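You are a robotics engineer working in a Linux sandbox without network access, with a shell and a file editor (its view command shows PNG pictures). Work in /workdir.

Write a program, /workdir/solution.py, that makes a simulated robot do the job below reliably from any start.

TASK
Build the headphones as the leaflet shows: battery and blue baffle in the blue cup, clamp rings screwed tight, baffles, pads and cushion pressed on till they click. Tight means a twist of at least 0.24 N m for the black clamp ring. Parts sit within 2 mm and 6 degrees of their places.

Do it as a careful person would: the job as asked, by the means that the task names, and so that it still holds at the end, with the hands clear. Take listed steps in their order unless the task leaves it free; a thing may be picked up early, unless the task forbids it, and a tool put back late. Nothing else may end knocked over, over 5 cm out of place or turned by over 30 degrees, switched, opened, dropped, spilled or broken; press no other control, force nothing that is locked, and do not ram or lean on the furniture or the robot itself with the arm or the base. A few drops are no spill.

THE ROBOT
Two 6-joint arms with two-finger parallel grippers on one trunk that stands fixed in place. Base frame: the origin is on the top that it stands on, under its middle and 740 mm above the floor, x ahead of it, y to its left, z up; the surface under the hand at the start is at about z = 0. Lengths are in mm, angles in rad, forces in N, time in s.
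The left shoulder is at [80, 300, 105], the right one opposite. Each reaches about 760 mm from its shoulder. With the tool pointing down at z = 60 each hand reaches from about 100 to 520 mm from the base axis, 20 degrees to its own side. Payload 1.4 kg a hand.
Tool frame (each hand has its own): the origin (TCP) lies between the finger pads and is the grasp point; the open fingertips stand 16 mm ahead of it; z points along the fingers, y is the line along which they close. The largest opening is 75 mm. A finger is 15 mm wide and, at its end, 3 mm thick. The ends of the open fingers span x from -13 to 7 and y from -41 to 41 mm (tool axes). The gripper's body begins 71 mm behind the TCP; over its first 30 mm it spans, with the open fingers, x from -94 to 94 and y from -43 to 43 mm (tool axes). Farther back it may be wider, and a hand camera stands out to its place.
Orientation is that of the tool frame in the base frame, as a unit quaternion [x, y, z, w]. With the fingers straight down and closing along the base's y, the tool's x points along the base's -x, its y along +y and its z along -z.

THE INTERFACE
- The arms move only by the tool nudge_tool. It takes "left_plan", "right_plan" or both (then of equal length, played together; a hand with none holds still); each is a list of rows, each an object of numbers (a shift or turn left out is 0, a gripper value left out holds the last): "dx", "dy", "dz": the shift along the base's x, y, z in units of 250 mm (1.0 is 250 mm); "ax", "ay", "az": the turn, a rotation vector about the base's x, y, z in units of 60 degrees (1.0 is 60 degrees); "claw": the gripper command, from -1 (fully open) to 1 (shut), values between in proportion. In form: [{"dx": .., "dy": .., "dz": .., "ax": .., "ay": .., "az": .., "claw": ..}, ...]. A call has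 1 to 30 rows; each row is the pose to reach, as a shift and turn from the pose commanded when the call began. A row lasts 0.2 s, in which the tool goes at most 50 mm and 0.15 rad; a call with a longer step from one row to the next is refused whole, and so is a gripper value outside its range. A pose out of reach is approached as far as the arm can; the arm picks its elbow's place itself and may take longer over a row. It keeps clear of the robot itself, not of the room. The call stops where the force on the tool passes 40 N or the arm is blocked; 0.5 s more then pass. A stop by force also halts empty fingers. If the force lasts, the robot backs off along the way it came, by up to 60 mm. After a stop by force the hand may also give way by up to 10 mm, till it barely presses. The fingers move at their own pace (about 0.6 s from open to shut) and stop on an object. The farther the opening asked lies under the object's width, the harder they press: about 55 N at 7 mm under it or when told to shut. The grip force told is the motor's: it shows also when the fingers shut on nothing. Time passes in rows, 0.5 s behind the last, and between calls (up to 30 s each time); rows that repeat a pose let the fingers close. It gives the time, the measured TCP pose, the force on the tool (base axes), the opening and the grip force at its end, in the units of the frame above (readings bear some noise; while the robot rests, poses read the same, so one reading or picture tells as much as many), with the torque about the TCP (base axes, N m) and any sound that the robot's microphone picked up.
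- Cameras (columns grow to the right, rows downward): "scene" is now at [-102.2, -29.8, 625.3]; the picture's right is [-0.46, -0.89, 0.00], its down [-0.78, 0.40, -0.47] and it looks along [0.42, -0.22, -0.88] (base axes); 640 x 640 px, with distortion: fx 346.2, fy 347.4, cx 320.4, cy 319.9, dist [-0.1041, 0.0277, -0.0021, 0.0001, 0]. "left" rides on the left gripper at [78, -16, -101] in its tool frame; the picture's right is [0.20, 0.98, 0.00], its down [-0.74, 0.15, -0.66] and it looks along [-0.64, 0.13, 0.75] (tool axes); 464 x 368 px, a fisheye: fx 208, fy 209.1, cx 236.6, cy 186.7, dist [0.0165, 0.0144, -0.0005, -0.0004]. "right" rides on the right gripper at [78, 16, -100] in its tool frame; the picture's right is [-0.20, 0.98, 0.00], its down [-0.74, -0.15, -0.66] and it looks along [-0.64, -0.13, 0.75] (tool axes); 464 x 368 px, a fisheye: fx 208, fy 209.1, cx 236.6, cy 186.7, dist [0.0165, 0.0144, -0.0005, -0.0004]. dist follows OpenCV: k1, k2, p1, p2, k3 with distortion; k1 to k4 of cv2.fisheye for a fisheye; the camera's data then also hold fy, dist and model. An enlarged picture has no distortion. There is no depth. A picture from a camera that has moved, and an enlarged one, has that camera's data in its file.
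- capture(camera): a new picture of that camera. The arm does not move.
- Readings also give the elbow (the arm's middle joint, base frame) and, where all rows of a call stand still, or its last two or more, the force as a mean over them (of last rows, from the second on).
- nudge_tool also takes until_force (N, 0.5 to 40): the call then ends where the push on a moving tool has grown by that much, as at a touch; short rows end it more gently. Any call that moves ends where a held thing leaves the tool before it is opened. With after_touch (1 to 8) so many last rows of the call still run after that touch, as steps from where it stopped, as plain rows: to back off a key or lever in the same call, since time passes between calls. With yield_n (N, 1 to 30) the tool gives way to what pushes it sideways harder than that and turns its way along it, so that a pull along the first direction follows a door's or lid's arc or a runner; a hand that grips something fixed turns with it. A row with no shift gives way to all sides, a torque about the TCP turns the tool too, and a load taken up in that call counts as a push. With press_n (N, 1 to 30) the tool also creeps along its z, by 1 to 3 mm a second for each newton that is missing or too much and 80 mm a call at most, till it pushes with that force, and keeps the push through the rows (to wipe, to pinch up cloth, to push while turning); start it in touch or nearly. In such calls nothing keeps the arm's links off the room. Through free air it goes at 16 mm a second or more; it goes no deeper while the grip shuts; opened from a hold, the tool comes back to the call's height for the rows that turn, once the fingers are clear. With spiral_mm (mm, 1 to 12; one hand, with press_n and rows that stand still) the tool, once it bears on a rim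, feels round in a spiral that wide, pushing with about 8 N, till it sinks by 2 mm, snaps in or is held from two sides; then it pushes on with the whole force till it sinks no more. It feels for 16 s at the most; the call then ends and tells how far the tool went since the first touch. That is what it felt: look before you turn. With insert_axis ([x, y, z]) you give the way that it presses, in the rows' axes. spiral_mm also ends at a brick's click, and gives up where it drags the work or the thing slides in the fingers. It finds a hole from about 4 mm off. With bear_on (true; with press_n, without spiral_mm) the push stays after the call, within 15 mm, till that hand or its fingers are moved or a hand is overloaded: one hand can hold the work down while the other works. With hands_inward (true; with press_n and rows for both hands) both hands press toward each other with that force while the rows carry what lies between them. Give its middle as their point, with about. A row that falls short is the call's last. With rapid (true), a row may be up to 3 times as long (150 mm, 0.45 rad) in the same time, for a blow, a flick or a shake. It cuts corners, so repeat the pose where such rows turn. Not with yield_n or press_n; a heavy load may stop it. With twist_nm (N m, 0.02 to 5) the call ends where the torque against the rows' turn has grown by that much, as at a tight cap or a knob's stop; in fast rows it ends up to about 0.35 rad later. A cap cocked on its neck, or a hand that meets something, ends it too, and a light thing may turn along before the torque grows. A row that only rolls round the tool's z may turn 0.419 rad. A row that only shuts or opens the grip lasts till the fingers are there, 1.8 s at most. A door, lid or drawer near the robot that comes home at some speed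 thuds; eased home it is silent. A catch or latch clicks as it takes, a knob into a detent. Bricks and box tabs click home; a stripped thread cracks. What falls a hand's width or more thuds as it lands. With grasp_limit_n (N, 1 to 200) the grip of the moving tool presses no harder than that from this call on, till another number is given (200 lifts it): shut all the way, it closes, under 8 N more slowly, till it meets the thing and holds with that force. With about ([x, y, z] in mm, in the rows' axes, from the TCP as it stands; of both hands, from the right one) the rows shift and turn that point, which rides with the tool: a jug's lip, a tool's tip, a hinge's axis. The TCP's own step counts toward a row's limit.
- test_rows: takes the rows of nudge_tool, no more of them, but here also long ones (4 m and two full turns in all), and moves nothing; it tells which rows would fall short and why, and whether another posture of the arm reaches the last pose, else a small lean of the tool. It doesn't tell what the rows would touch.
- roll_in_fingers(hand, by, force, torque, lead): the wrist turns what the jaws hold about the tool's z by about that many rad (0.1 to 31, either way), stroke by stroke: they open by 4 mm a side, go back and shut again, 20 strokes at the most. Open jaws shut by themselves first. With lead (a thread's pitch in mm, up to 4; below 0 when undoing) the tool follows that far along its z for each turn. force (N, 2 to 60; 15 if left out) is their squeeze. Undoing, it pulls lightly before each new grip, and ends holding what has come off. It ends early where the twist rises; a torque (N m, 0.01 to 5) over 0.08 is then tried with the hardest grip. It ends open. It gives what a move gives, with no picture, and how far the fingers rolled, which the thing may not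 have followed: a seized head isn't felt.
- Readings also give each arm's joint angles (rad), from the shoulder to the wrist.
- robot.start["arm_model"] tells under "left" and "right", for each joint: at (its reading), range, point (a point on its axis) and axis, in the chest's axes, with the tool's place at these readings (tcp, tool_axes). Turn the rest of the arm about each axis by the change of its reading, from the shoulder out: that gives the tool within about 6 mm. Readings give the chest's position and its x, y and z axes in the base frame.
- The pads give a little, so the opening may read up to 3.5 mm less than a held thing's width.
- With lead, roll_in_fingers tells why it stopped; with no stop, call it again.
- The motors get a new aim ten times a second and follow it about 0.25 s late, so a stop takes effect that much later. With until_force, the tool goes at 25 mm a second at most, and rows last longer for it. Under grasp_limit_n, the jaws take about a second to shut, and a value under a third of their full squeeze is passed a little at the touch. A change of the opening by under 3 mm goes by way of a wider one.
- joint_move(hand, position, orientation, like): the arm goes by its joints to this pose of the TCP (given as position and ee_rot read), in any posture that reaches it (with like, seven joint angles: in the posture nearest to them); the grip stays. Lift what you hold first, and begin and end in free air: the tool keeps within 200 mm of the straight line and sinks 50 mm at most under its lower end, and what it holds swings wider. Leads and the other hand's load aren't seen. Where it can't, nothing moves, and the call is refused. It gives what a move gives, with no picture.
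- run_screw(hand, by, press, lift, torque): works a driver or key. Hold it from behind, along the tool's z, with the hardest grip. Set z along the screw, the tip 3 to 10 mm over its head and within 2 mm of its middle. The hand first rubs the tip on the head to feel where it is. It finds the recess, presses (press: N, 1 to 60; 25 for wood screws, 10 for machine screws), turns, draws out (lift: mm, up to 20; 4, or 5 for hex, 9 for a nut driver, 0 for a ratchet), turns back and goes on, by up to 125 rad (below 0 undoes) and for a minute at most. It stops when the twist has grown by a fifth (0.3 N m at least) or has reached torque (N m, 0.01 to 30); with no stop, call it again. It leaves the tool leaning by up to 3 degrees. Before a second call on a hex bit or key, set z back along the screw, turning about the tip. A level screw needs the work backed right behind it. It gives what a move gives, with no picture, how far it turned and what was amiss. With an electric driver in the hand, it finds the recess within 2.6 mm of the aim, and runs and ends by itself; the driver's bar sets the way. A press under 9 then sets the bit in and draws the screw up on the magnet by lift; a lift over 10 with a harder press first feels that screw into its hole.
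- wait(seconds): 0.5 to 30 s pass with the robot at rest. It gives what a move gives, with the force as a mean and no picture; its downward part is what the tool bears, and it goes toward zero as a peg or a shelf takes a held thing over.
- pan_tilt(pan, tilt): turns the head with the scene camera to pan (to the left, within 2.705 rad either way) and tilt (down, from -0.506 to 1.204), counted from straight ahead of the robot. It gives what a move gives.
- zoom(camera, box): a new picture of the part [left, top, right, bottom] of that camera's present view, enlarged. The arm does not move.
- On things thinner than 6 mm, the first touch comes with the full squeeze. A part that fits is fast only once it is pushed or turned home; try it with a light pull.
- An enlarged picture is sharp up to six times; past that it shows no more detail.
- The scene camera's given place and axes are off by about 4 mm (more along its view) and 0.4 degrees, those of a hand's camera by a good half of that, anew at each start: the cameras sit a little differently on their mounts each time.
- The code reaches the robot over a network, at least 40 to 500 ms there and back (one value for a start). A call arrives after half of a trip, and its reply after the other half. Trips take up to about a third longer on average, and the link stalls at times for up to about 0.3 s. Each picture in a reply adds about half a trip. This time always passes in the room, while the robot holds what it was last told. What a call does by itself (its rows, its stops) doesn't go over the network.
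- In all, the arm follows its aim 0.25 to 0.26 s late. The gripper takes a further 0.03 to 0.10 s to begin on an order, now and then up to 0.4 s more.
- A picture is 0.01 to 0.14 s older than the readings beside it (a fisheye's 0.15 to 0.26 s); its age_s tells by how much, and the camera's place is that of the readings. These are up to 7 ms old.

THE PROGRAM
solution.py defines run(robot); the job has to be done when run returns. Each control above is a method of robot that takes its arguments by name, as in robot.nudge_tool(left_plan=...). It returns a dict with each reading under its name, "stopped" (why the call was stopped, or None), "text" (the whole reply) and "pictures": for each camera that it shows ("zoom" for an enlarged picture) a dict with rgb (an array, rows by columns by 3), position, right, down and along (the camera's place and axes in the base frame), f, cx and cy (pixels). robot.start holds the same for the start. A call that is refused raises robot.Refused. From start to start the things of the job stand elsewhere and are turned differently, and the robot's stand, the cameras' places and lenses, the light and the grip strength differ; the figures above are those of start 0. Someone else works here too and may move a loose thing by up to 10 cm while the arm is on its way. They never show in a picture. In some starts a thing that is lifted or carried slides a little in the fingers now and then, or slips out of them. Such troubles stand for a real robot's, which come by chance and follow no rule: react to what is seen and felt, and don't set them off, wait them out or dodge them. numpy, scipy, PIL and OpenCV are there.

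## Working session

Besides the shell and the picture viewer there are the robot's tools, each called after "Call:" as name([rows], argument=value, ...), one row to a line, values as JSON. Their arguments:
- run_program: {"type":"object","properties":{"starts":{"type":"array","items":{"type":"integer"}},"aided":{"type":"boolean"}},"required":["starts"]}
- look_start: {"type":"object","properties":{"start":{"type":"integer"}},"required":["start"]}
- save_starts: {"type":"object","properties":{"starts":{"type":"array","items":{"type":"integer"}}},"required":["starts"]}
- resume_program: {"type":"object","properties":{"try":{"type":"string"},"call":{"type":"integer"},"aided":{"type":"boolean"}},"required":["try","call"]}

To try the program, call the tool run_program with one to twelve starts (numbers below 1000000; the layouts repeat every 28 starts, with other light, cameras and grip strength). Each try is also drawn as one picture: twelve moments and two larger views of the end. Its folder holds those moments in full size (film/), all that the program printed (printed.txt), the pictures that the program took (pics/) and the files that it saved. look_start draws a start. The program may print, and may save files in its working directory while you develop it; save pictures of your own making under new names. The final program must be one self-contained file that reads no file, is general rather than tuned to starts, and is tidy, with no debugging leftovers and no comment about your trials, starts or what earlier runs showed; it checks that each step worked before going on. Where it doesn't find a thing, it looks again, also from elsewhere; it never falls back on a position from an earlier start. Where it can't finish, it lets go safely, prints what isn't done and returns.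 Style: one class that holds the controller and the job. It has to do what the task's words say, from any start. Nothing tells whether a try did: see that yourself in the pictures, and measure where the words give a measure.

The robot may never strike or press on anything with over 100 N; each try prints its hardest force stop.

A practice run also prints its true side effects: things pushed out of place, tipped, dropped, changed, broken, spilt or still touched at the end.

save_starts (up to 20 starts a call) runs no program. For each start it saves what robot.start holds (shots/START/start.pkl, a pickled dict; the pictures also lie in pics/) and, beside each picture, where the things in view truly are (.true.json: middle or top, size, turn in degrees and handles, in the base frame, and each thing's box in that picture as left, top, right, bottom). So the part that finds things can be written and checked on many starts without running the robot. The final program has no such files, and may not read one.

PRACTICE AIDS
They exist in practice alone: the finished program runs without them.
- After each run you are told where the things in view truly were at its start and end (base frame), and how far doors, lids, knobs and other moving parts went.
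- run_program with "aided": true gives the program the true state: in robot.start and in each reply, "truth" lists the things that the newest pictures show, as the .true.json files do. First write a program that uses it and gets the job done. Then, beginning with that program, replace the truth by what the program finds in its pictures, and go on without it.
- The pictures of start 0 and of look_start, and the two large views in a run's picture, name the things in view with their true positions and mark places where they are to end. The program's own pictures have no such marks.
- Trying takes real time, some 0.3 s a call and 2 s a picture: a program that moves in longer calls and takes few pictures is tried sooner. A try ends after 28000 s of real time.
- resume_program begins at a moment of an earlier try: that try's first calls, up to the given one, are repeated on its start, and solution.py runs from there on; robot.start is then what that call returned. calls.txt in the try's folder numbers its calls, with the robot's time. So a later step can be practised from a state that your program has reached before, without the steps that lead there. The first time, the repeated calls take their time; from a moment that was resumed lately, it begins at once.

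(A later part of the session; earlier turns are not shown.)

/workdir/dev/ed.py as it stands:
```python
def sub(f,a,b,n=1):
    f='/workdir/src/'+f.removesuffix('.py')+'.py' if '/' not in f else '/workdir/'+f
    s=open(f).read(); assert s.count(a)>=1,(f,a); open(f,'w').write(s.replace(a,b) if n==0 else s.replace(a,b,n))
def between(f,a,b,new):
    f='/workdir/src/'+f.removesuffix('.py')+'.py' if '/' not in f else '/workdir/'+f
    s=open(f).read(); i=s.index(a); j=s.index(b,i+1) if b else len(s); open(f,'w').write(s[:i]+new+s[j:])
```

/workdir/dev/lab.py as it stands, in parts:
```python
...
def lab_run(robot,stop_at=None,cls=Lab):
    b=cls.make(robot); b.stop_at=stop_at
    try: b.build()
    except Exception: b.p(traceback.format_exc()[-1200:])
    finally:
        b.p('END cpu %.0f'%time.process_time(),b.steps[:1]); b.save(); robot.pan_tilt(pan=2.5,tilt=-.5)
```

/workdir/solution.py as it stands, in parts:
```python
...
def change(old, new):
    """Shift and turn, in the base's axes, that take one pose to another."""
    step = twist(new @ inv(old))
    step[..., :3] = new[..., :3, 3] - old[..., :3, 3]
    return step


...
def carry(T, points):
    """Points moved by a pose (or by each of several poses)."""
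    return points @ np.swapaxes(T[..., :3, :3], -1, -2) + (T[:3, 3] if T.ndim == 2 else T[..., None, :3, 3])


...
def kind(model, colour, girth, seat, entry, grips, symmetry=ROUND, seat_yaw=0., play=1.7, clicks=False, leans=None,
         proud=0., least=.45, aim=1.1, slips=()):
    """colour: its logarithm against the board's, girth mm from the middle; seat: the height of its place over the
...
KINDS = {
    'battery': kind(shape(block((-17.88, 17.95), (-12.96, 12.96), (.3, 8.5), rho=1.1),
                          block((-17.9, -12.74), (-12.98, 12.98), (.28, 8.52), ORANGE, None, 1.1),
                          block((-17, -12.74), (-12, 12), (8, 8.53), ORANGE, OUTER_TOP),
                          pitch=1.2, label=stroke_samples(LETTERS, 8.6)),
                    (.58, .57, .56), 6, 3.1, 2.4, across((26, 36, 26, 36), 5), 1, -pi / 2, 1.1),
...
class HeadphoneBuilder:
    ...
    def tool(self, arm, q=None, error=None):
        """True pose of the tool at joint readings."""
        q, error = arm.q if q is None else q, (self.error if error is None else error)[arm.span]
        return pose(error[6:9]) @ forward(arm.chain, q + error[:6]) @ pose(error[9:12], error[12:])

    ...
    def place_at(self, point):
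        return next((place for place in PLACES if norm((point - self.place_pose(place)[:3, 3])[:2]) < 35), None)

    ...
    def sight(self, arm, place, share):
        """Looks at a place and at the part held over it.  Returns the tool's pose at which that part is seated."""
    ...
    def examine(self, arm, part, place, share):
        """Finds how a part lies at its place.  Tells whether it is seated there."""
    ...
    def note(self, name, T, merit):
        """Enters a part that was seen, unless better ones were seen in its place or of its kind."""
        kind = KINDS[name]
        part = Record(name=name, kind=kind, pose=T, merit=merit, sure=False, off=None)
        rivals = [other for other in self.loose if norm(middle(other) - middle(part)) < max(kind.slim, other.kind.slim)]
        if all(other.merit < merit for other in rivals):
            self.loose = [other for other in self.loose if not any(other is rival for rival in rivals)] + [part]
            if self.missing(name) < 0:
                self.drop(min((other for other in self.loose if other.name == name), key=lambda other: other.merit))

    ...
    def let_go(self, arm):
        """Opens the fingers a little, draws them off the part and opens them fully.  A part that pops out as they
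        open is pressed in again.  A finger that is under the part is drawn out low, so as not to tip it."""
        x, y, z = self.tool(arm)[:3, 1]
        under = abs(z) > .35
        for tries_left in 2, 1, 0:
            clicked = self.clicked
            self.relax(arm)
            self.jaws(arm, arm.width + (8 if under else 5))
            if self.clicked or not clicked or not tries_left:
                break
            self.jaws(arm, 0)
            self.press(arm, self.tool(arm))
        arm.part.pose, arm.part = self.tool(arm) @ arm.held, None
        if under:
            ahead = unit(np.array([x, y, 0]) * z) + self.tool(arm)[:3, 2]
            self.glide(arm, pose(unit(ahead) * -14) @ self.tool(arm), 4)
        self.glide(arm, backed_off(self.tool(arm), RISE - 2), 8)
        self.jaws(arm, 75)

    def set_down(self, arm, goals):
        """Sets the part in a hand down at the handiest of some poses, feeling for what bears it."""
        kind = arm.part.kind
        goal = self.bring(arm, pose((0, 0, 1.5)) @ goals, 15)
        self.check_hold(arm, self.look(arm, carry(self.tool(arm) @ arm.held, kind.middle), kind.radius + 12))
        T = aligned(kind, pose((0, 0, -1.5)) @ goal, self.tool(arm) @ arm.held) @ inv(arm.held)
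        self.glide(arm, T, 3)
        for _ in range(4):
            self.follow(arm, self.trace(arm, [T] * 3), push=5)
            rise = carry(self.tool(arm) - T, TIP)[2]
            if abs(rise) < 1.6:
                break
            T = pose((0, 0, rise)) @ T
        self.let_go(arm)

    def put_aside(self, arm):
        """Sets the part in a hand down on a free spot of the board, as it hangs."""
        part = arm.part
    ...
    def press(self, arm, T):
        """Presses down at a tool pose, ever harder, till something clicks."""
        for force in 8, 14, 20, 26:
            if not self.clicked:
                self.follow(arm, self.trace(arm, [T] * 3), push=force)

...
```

View /tmp/a.png

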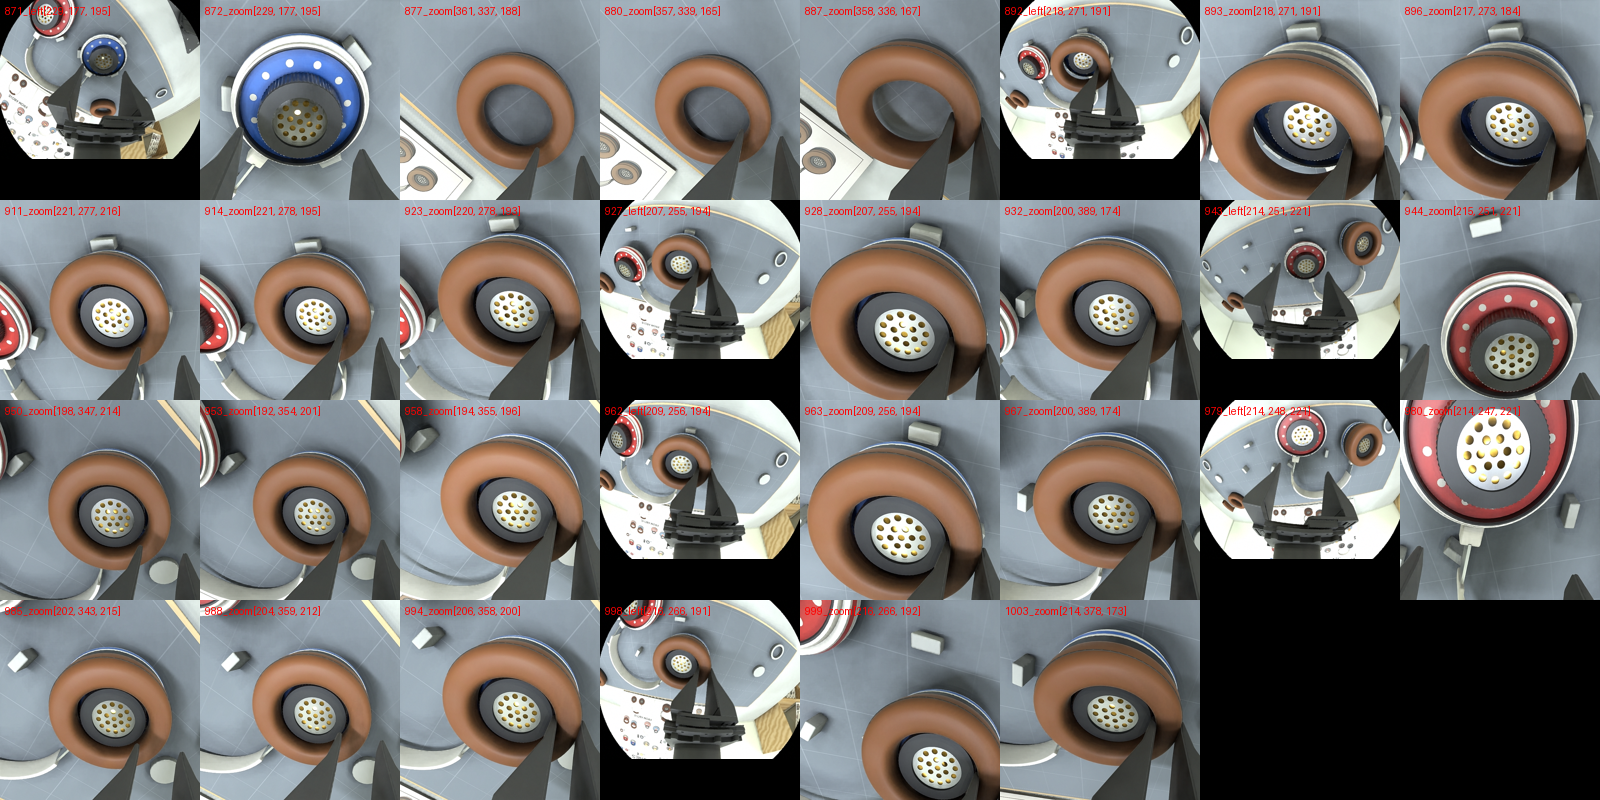

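```bash
cd /workdir && grep -ho "'heard': [^}]*" runs/04[3-9]_*/log.txt | sed 's/[0-9.]\+/N/g' | cut -c1-90 | sort | uniq -c | sort -rn | head -12; echo; for f in runs/04[3-9]_*/log.txt runs/03[1-3]_*/log.txt; do awk -v f=$f '/STEP/{s=$5" "$6} /heard/ && s ~ /pad|cush/ {h[s]=h[s]" "$1 substr($0,index($0,"heard")+7,30)} END{for(k in h) if(h[k] ~ /pop/) print f,k,h[k]}' $f; done | cut -c1-330 | head -20; grep -n "def rest" -A14 src/60_plan.py; grep -n "'pad'" -A3 src/25_parts.py | head -12; ls runs/049_start213/ck | sort -n | tail -4; grep STEP runs/049_start213/log.txt | tail -3
```

```text
    205 'heard': 'snap'
     35 'heard': 'pop'
      1 'heard': 'snap, pop'
      1 'heard': 'snap', 'stops so far': N

runs/043_start145/log.txt cushion band  [697 'snap'} [699 'pop'} [700 'snap'}
runs/043_start164/log.txt pad red  [655 'snap'} [657 'pop'} [658 'snap, pop'} [659 'snap'}
runs/043_start165/log.txt cushion band  [765 'snap'} [767 'pop'} [768 'snap'}
runs/045_start168/log.txt cushion band  [733 'snap'} [735 'pop'} [736 'snap'}
runs/045_start170/log.txt pad blue  [589 'snap'} [590 'pop'} [591 'snap'}
runs/045_start178/log.txt cushion band  [809 'snap'} [811 'pop'} [812 'snap'}
runs/045_start179/log.txt cushion band  [755 'snap'} [757 'pop'} [758 'snap'}
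runs/045_start180/log.txt cushion band  [742 'snap'} [744 'pop'} [745 'snap'}
runs/049_start184/log.txt cushion band  [706 'snap'} [708 'pop'} [709 'snap'}
runs/049_start245/log.txt cushion band  [769 'snap'} [771 'pop'} [772 'snap'}
runs/031_start105/log.txt cushion band  [769 'snap'} [771 'pop'} [784 'snap'}
runs/032_start105/log.txt cushion band  [194 'snap'} [196 'pop'} [208 'snap'} [215 'pop'} [239 'snap'} [241 'pop'} [271 'snap'} [278 'pop'}
runs/032_start98/log.txt cushion band  [124 'snap'} [126 'pop'} [139 'snap'} [145 'pop'} [155 'snap'}
124:    def rest(self, kind, T):
125-        """A pose raised or lowered until the part lies on the board or the table, or at its height in a cup."""
126-        points = carry(T, kind.skin)
127-        over = distances(GROUND, carry(inv(self.board), points) * [1, 1, 0] - [0, 0, 6]) < 0
128-        ground = (over * (BOARD_TOP + GROUND.cylinders[:, 3:])).max(0)
129-        seat = kind.seat[2, 3] * (self.place_at(carry(T, kind.middle)) in TINT)
130-        return pose((0, 0, seat + (ground - points[:, 2]).max())) @ T
131-
132-    def free_spots(self, part):
133-        """Points of the board with room for a part and the fingers round it, the nearest to the part first."""
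134-        spots = carry(self.board, np.array([(x, y, 0) for x in range(-120, 120, 20) for y in range(-340, 341, 20)]))
135-        posts = self.posts(part)
136-        room = (norm(spots[:, None, :2] - posts[:, :2], axis=-1) - posts[:, 3]).min(1)
137-        spots = spots[room > min(part.kind.radius + 22, np.sort(room)[-12])]
138-        return spots[norm(spots - part.pose[:3, 3], axis=1).argsort()]
124:    'pad': kind(shape(hoop((29.2, 47.15), (5.8, 29.7), BROWN, rho=7.6), hoop((38, 45.7), (7.7, 16), BROWN, None),
125-                      hoop((43.5, 45.8), (0, 7.7), edges=OUTER)),
126-                (.12, -.28, -.61), 38, 26, 7, [(pose((0, y, 18.5)), 19) for y in (38.2, -38.2)], clicks=True),
127-    'cushion': kind(shape(hoop((67.3, 78.2), (0, 30.5), BROWN, rho=2.6, **ARC),
--
141:         ('ring', 'red'), ('screw', 'red'), ('ring', 'blue'), ('screw', 'blue'), ('pad', 'blue'), ('pad', 'red'),
142-         ('cushion', 'band')]
143-RUN_TWIST, PROOF_TWIST = .4, .35                            # N m; both well over the 0.24 that is tight
144-
865.5.pkl
1000.7.pkl
1044.6.pkl
1127.6.pkl
[616 1045] STEP assemble pad red cpu 136
[663 1128] STEP assemble cushion band cpu 150
[720 1240] STEP withdraw cpu 181
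```

```bash
cd /workdir && export PYTHONPATH=$PYTHONPATH:dev && python3 - <<'E'
from ed import *
sub('90_job','''        kind = KINDS[name]
        for arm in self.arms:
            if arm.part:                    # after a setback''','''        kind, let_go_before = KINDS[name], False
        for arm in self.arms:
            if arm.part:                    # after a setback''')
sub('90_job','''                self.press(arm, self.tool(arm))
            if not (kind.clicks and self.clicked):
''','''                self.press(arm, self.tool(arm))
                if let_go_before and not self.clicked:      # if it is home and has no click left to give, it is fast
                    off = change(self.sight(arm, place, 1) @ arm.held, self.tool(arm) @ arm.held)
                    self.clicked = max(norm(off[:2]), off[2]) < 3
            if not (kind.clicks and self.clicked):
''')
sub('90_job','''            self.let_go(arm)
            if self.clicked if kind.clicks else self.examine(arm, part, place, .7):
''','''            self.let_go(arm)
            let_go_before = True
            if self.clicked if kind.clicks else self.examine(arm, part, place, .7):
''')
E
diff -r old/src_051 src; awk 'length>120' src/*.py; cat dev/mk; dev/mk; tail -5 solution.py; grep -n "^61[4-8] " runs/049_start213/calls.txt
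```

```text
diff -r old/src_051/90_job.py src/90_job.py
156c156
<         kind = KINDS[name]
---
>         kind, let_go_before = KINDS[name], False
170a171,173
>                 if let_go_before and not self.clicked:      # if it is home and has no click left to give, it is fast
>                     off = change(self.sight(arm, place, 1) @ arm.held, self.tool(arm) @ arm.held)
>                     self.clicked = max(norm(off[:2]), off[2]) < 3
178a182
>             let_go_before = True
#!/usr/bin/env python3
"""solution.py = src + lab logging in one file"""
import glob,re
src=''.join(open(f).read() for f in sorted(glob.glob('/workdir/src/*.py')))
core=open('/workdir/dev/core.py').read(); lab=open('/workdir/dev/lab.py').read()
draw=core[core.index('def drawv'):core.index('def loadv')]
lab=lab.replace('from core import *\n','').replace('import core\n','').replace('core.fit','fit').replace('patience=5','patience=7')
open('/workdir/solution.py','w').write("import os,sys,glob,pickle; os.environ['OMP_NUM_THREADS']=os.environ['OPENBLAS_NUM_THREADS']='1'\n"+src+'\nnp.set_printoptions(precision=2,suppress=True,linewidth=220)\n'+draw+lab+'def run(robot): lab_run(robot)\n')
    try: b.build()
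    except Exception: b.p(traceback.format_exc()[-1200:])
    finally:
        b.p('END cpu %.0f'%time.process_time(),b.steps[:1]); b.save(); robot.pan_tilt(pan=2.5,tilt=-.5)
def run(robot): lab_run(robot)
614:614 1042.4 s nudge_tool
615:615 1043.5 s nudge_tool
616:616 1044.6 s wait
617:617 1053.4 s nudge_tool
618:618 1053.6 s test_rows
```

```bash
cd /workdir && sed -i '$d' solution.py && cat >> solution.py <<'E'
class Faked(Lab):
    faked=()
    def let_go(s,arm):
        part=arm.part; home=s.place_at(carry(s.tool(arm)@arm.held,part.kind.middle)); super().let_go(arm)
        if home and s.clicked and part.name not in s.faked: s.faked+=(part.name,); s.clicked=False; s.p('FAKE POP',part.name)
def run(robot): lab_run(robot,cls=Faked)
E
```

```text
(no output)
```

Call:
resume_program(try="049_start213", call=616, aided=true)

```text
start 213: the program ran to its end; ended at 1407 s after 219 calls; force stops 0; side effects: none; picture: runs/053_start213/film.png
truly, at the start (base frame, mm): pouch battery middle [178.0, -135.0, 17.0], turned -86.0 degrees; felt disc middle [420.0, 15.0, 16.0], turned -25.0 degrees; gold driver middle [369.0, 84.0, 20.0], turned -179.0 degrees; steel grille middle [258.0, 3.0, 19.0], turned -90.0 degrees; felt disc middle [146.0, -662.0, 16.0], turned -123.0 degrees; gold driver middle [108.0, -459.0, 8.0], turned 2.0 degrees; steel grille middle [258.0, -573.0, 19.0], turned -90.0 degrees; blue baffle middle [271.0, -83.0, 18.0], turned 71.0 degrees; black clamp ring middle [239.0, 102.0, 20.0], turned 46.0 degrees; brown ear pad middle [387.0, -78.0, 27.0], turned 92.0 degrees; red baffle middle [48.0, -566.0, 6.0], turned 15.0 degrees; black clamp ring middle [356.0, -449.0, 20.0], turned 19.0 degrees; brown ear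 pad middle [282.0, -698.0, 24.0], turned -57.0 degrees; headband cushion middle [480.0, -553.0, 20.0], turned 13.0 degrees; grey work board middle [300.0, -285.0, 16.0], turned -90.0 degrees; headphone frame middle [308.0, -285.0, 28.0], turned -90.0 degrees
truly, at the end (base frame, mm): felt disc middle [238.0, -221.0, 28.0], turned -71.0 degrees; gold driver middle [238.0, -220.0, 43.0], turned 150.0 degrees; steel grille middle [239.0, -352.0, 49.0], turned -135.0 degrees; brown ear pad middle [238.0, -220.0, 53.0], turned 91.0 degrees; black clamp ring middle [240.0, -352.0, 47.0], turned -96.0 degrees; brown ear pad middle [240.0, -352.0, 53.0], turned -33.0 degrees; headband cushion middle [413.0, -285.0, 28.0], turned -89.0 degrees; headphone frame middle [309.0, -286.0, 28.0], turned -89.0 degrees; grey work board middle [300.0, -285.0, 16.0], turned -90.0 degrees
Trying anew, as the pad has slid in the fingers.
pad (red): clicked in
cushion (band): clicked in
The headphones are built.
```

```bash
cd /workdir && cat src/*.py > solution.py; cut -c1-150 $(ls -d runs/053*)/log.txt | grep -v "test \|fingers" | head -70
```

```text
[0 1045] resumed /workdir/runs/049_start213/ck/1044.6.pkl [('pad', 'red')]
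[1 1046] STEP assemble pad red cpu 2
[7 1064]  see pad right 0.73 [-7.3  4.1  6.9 -0.7 -0.1 -0. ] tilt 10 dz 6.7
[7 1064]  option right cost 4.0 pick 2.7 pitch 0.40 at [ 279. -705.   24.] stop [ 288. -630.   16.]
[10 1068]  see pad right 0.75 [ 0.3  0.2  7.  -0.3 -0.  -0. ] tilt 10 dz 7.0
[15 1074]  held 0.27 [ 0.  0.  0.  0. -0.  0.] 15.5
[19 1079]  SLID [ -0.7   2.5  -7.2 -12.9  -3.   -5.5]
[36 1103]  fix W red True 0.67 133 [ 0.9 -0.3  0.6] 0.2 F [-1.7 -0.9  0. ]
[37 1103]  fix c red True 0.86 257 [-0.4 -0.1 -0.6] 0.1 F [-1.6 -0.8  0. ]
[42 1117]  see pad right 0.16 [ -2.8  -0.8 -14.2  16.4   7.2  -0.3] tilt 5 dz 5.4
[46 1122]  see pad right 0.19 [ 3.   2.   4.7  0.4 -0.  -0. ] tilt 5 dz 4.4
[46 1122]  option right cost 1.9 pick 0.1 pitch 0.20 at [ 290. -631.   31.] stop None
[49 1126]  see pad right 0.17 [-0.3 -0.1  4.6 -0.  -0.1 -0. ] tilt 5 dz 4.6
[55 1134]  held 0.64 [-1.   0.3 -0.7  0.8  0.  -0.2] 16.9
[59 1139]  fix W red True 0.69 106 [-0.3  0.5  0.3] 0.1 F [-1.4 -1.   0. ]
[60 1139]  fix c red True 0.78 99 [-0.7  0.1 -0.3] 0.1 F [-1.3 -1.   0.1]
[60 1139]  off 0.62 [-2.7  1.7 16.8  0.2  0.3  0. ]
[63 1143]  fix c red True 0.78 101 [-0.3  0.9 -0.2] 0.1 F [-1.2 -1.2  0.1]
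[63 1143]  off 0.60 [-1.5  0.5 11.9  0.2  0.7  0. ]
[65 1154]   ! nudge_tool None {'heard': 'snap'}
[69 1159] FAKE POP pad
[74 1164]  see pad right 0.68 [-0.8  0.3 -0.1 -0.2 -0.1 -0. ] tilt 0 dz 0.4
[74 1164]  option right cost 3.3 pick 2.5 pitch 0.00 at [ 236. -356.   53.] stop None
[77 1168]  see pad right 0.68 [ 0.5  0.5  0.3 -0.  -0.   0. ] tilt 0 dz 0.6
[86 1180]  fix W red True 0.66 84 [-0.5  1.6  0.7] 0.1 F [-0.9 -2.1  0.1]
[87 1180]  fix c red True 0.90 65 [-0.6  0.2 -0.1] 0.1 F [-0.7 -2.1  0.2]
[87 1180]  off 0.66 [-0.4  0.5  0.6 -0.4 -0.1 -0. ]
[92 1188] STEP assemble cushion band cpu 26
[97 1199]  see cushion right 0.70 [-5.1  1.6  4.6 -1.4 -0.3 -0.4] tilt 86 dz 4.4
[97 1199]  option right cost 21.8 pick 5.7 pitch 1.57 at [ 479. -561.   19.] stop [ 308. -517.   12.]
[100 1206]  see cushion right 0.31 [ 1.6  2.2  4.2 -0.1 -0.1  0.2] tilt 86 dz 4.2
[107 1219]  held 0.47 [ 0.3 -0.   0.  -0.7 -0.1  0.5] 29.9
[123 1249]  see cushion right 0.44 [ -2.9  -0.4   4.3 -35.5  -5.3   0.6] tilt 90 dz 2.0
[128 1262]  see cushion right 0.69 [ 1.  -0.7  3.  -2.1  0.1 -0.1] tilt 92 dz 2.0
[128 1262]  option right cost 2.5 pick 0.1 pitch 1.57 at [ 304. -502.   27.] stop [ 302. -515.   12.]
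[131 1265]  see cushion right 0.68 [ 0.9  1.1  1.3  0.8 -0.4  0.3] tilt 91 dz 1.7
[138 1274]  held 0.52 [ 0.7 -0.6  0.4 -0.5  0.1  0.2] 29.9
[155 1304]  see cushion right 0.63 [ 0.5 -1.4 -2.5  9.1 -4.5 -0.6] tilt 46 dz 2.3
[160 1318]  see cushion right 0.47 [-1.8  1.   2.8  2.2 -0.9  0.2] tilt 44 dz 3.1
[160 1318]  option right cost 7.3 pick 6.0 pitch 0.20 at [ 303. -516.   27.] stop None
[163 1322]  see cushion right 0.45 [-1.2 -0.9  3.1 -0.1  0.1 -0.4] tilt 44 dz 3.1
[170 1334]  held 0.34 [-1.6 -0.2  0.3 -0.3 -0.4 -1.4] 19.3
[174 1340]  fix W band True 0.74 124 [ 0.6 -1.4 -0.2] 0.1 F [-1.  -1.6  0.2]
[175 1340]  fix c band True 0.84 105 [ 0.1 -0.4 -0.3] 0.1 F [-1.  -1.6  0.3]
[175 1340]  off 0.47 [-0.4 -1.9 30.8 -0.2  0.6  0.2]
[178 1343]  fix W band True 0.75 119 [ 0.4 -0.3 -0. ] 0.1 F [-1.1 -1.5  0.3]
[179 1343]  fix c band True 0.82 96 [ 0.1 -0.2 -0.3] 0.0 F [-1.2 -1.5  0.3]
[179 1343]  off 0.50 [-1.   0.1 25.2 -0.1  0.5  0.2]
[185 1360]   ! nudge_tool None {'heard': 'snap'}
[189 1366] FAKE POP cushion
[194 1370]  see cushion right 0.70 [ 0.3  1.6  0.5  0.4  0.  -0. ] tilt 0 dz 0.2
[194 1370]  option right cost 0.7 pick 0.4 pitch 0.00 at [ 414. -291.   28.] stop None
[197 1375]  see cushion right 0.74 [-0.2 -0.3  0.1 -0.  -0.  -0.1] tilt 0 dz 0.2
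[205 1386]  fix W band True 0.74 84 [-1.2  1.6  0.3] 0.3 F [-0.4 -2.1  0.1]
[206 1386]  fix c band True 0.86 59 [-0.1  0.  -0.1] 0.1 F [-0.4 -2.1  0.1]
[206 1386]  SLID [ 1.4  0.5  0.8 -1.3  0.6 -2. ]
[206 1386]  off 0.39 [-1.3 -0.5 -1.9  0.3 -1.2  1.3]
[208 1389]   ! nudge_tool None {'heard': 'pop'}
[209 1390]   ! nudge_tool None {'heard': 'snap'}
[211 1392]   ! nudge_tool None {'heard': 'pop'}
[212 1393]   ! nudge_tool None {'heard': 'snap'}
[216 1399] STEP withdraw cpu 75
[218 1404] END cpu 75 []
```

```bash
cd /workdir; for r in 051 052; do for d in runs/${r}_*; do echo $(stat -c %y $d/solution.py | cut -c12-19) $(stat -c %y $d/pics/000_scene.png | cut -c12-19) $(stat -c %y $d/printed.txt | cut -c12-19) $(stat -c %y $d/film.png | cut -c12-19) $d; done | sort; echo; done; for r in 029 028 033 044 047 048; do for d in runs/${r}_*; do echo $(stat -c %y $d/solution.py | cut -c12-19) $(stat -c %y $d/film.png | cut -c12-19) $d $(wc -l < $d/calls.txt); done | sort; done 2>/dev/null; cmp solution.py <(cat src/*.py) && echo plain
```

```text
02:20:28 00:00:00 03:05:38 00:00:00 runs/051_start254
02:20:31 00:00:00 02:59:49 00:00:00 runs/051_start278
02:20:31 00:00:00 03:09:32 00:00:00 runs/051_start256
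02:20:33 00:00:00 03:03:30 00:00:00 runs/051_start252
02:20:56 00:00:00 03:06:35 00:00:00 runs/051_start275
02:20:59 00:00:00 03:00:24 00:00:00 runs/051_start258
02:20:59 00:00:00 03:02:57 00:00:00 runs/051_start277
02:21:00 00:00:00 02:59:53 00:00:00 runs/051_start279
02:21:28 00:00:00 03:05:34 00:00:00 runs/051_start259
02:21:36 00:00:00 03:06:41 00:00:00 runs/051_start265
02:21:38 00:00:00 03:05:08 00:00:00 runs/051_start270
02:21:44 00:00:00 03:04:22 00:00:00 runs/051_start255

03:15:46 00:00:00 03:54:29 00:00:00 runs/052_start229
03:15:46 00:00:00 03:57:58 00:00:00 runs/052_start273
03:15:47 00:00:00 03:55:29 00:00:00 runs/052_start225
03:15:48 00:00:00 03:55:29 00:00:00 runs/052_start235
03:16:10 00:00:00 03:51:08 00:00:00 runs/052_start239
03:16:12 00:00:00 03:51:37 00:00:00 runs/052_start232
03:16:13 00:00:00 03:51:34 00:00:00 runs/052_start233
03:16:14 00:00:00 03:54:27 00:00:00 runs/052_start246
03:16:36 00:00:00 03:56:23 00:00:00 runs/052_start236
03:16:38 00:00:00 04:16:56 00:00:00 runs/052_start234
03:16:39 00:00:00 03:52:56 00:00:00 runs/052_start240
03:16:39 00:00:00 03:54:13 00:00:00 runs/052_start238

12:24:40 00:00:00 runs/029_start59 132
12:24:41 00:00:00 runs/029_start56 629
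12:24:41 00:00:00 runs/029_start70 123
12:24:42 00:00:00 runs/029_start63 979
12:25:11 00:00:00 runs/029_start58 95
12:25:11 00:00:00 runs/029_start61 747
07:58:58 00:00:00 runs/028_start48 655
07:58:59 00:00:00 runs/028_start41 604
07:59:00 00:00:00 runs/028_start46 1142
07:59:01 00:00:00 runs/028_start36 595
07:59:15 00:00:00 runs/028_start53 689
07:59:16 00:00:00 runs/028_start47 612
16:47:31 00:00:00 runs/033_start98 159
20:55:54 00:00:00 runs/044_start89 65
20:55:55 00:00:00 runs/044_start100 68
20:55:56 00:00:00 runs/044_start153 78
20:55:56 00:00:00 runs/044_start158 77
20:56:20 00:00:00 runs/044_start108 61
20:56:23 00:00:00 runs/044_start165 73
20:56:23 00:00:00 runs/044_start86 61
20:56:23 00:00:00 runs/044_start95 64
20:57:14 00:00:00 runs/044_start110 86
20:57:16 00:00:00 runs/044_start141 77
00:15:07 00:00:00 runs/047_start209 198
00:15:08 00:00:00 runs/047_start189 184
00:15:08 00:00:00 runs/047_start214 201
00:15:09 00:00:00 runs/047_start200 248
00:16:12 00:00:00 runs/047_start245 212
00:16:20 00:00:00 runs/047_start217 194
00:16:23 00:00:00 runs/047_start186 256
00:42:18 00:00:00 runs/048_start5 18
plain
```

```bash
cd /workdir && cat src/*.py > old/solution_with_guard.py && cat old/src_051/*.py > solution.py && cmp solution.py runs/052_start246/solution.py && cmp solution.py runs/051_start265/solution.py && echo "identical to the file of runs 051 and 052" && python3 -c "import solution; print(solution.run.__name__)"; grep -L "The headphones are built" runs/05[12]_*/printed.txt; grep -c . /dev/null; grep -H "Trying anew" runs/05[12]_*/printed.txt | sed 's/runs\/05._start//;s/\/printed.txt:Trying anew, as//' | cut -c1-110 | uniq -c
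```

```text
identical to the file of runs 051 and 052
run
runs/052_start234/printed.txt
0
      3 254 the cushion has moved.
      1 256 the battery has moved.
      1 256 the module is not where it was.
      1 256 the cushion has moved.
      1 259 the pad is not where it was.
      1 265 the module is not where it was.
      2 265 no way for the arm to get there.
      1 270 the grille does not go into its place.
      1 270 the right arm stopped short: stopped in row 6 (right hand): the held thing left the tool; the commanded po
      1 233 the felt is not where it was.
     14 234 the place of the pad is not to be made out.
      1 273 the blue baffle has slid in the fingers.
      1 273 the driver does not go into its place.
```

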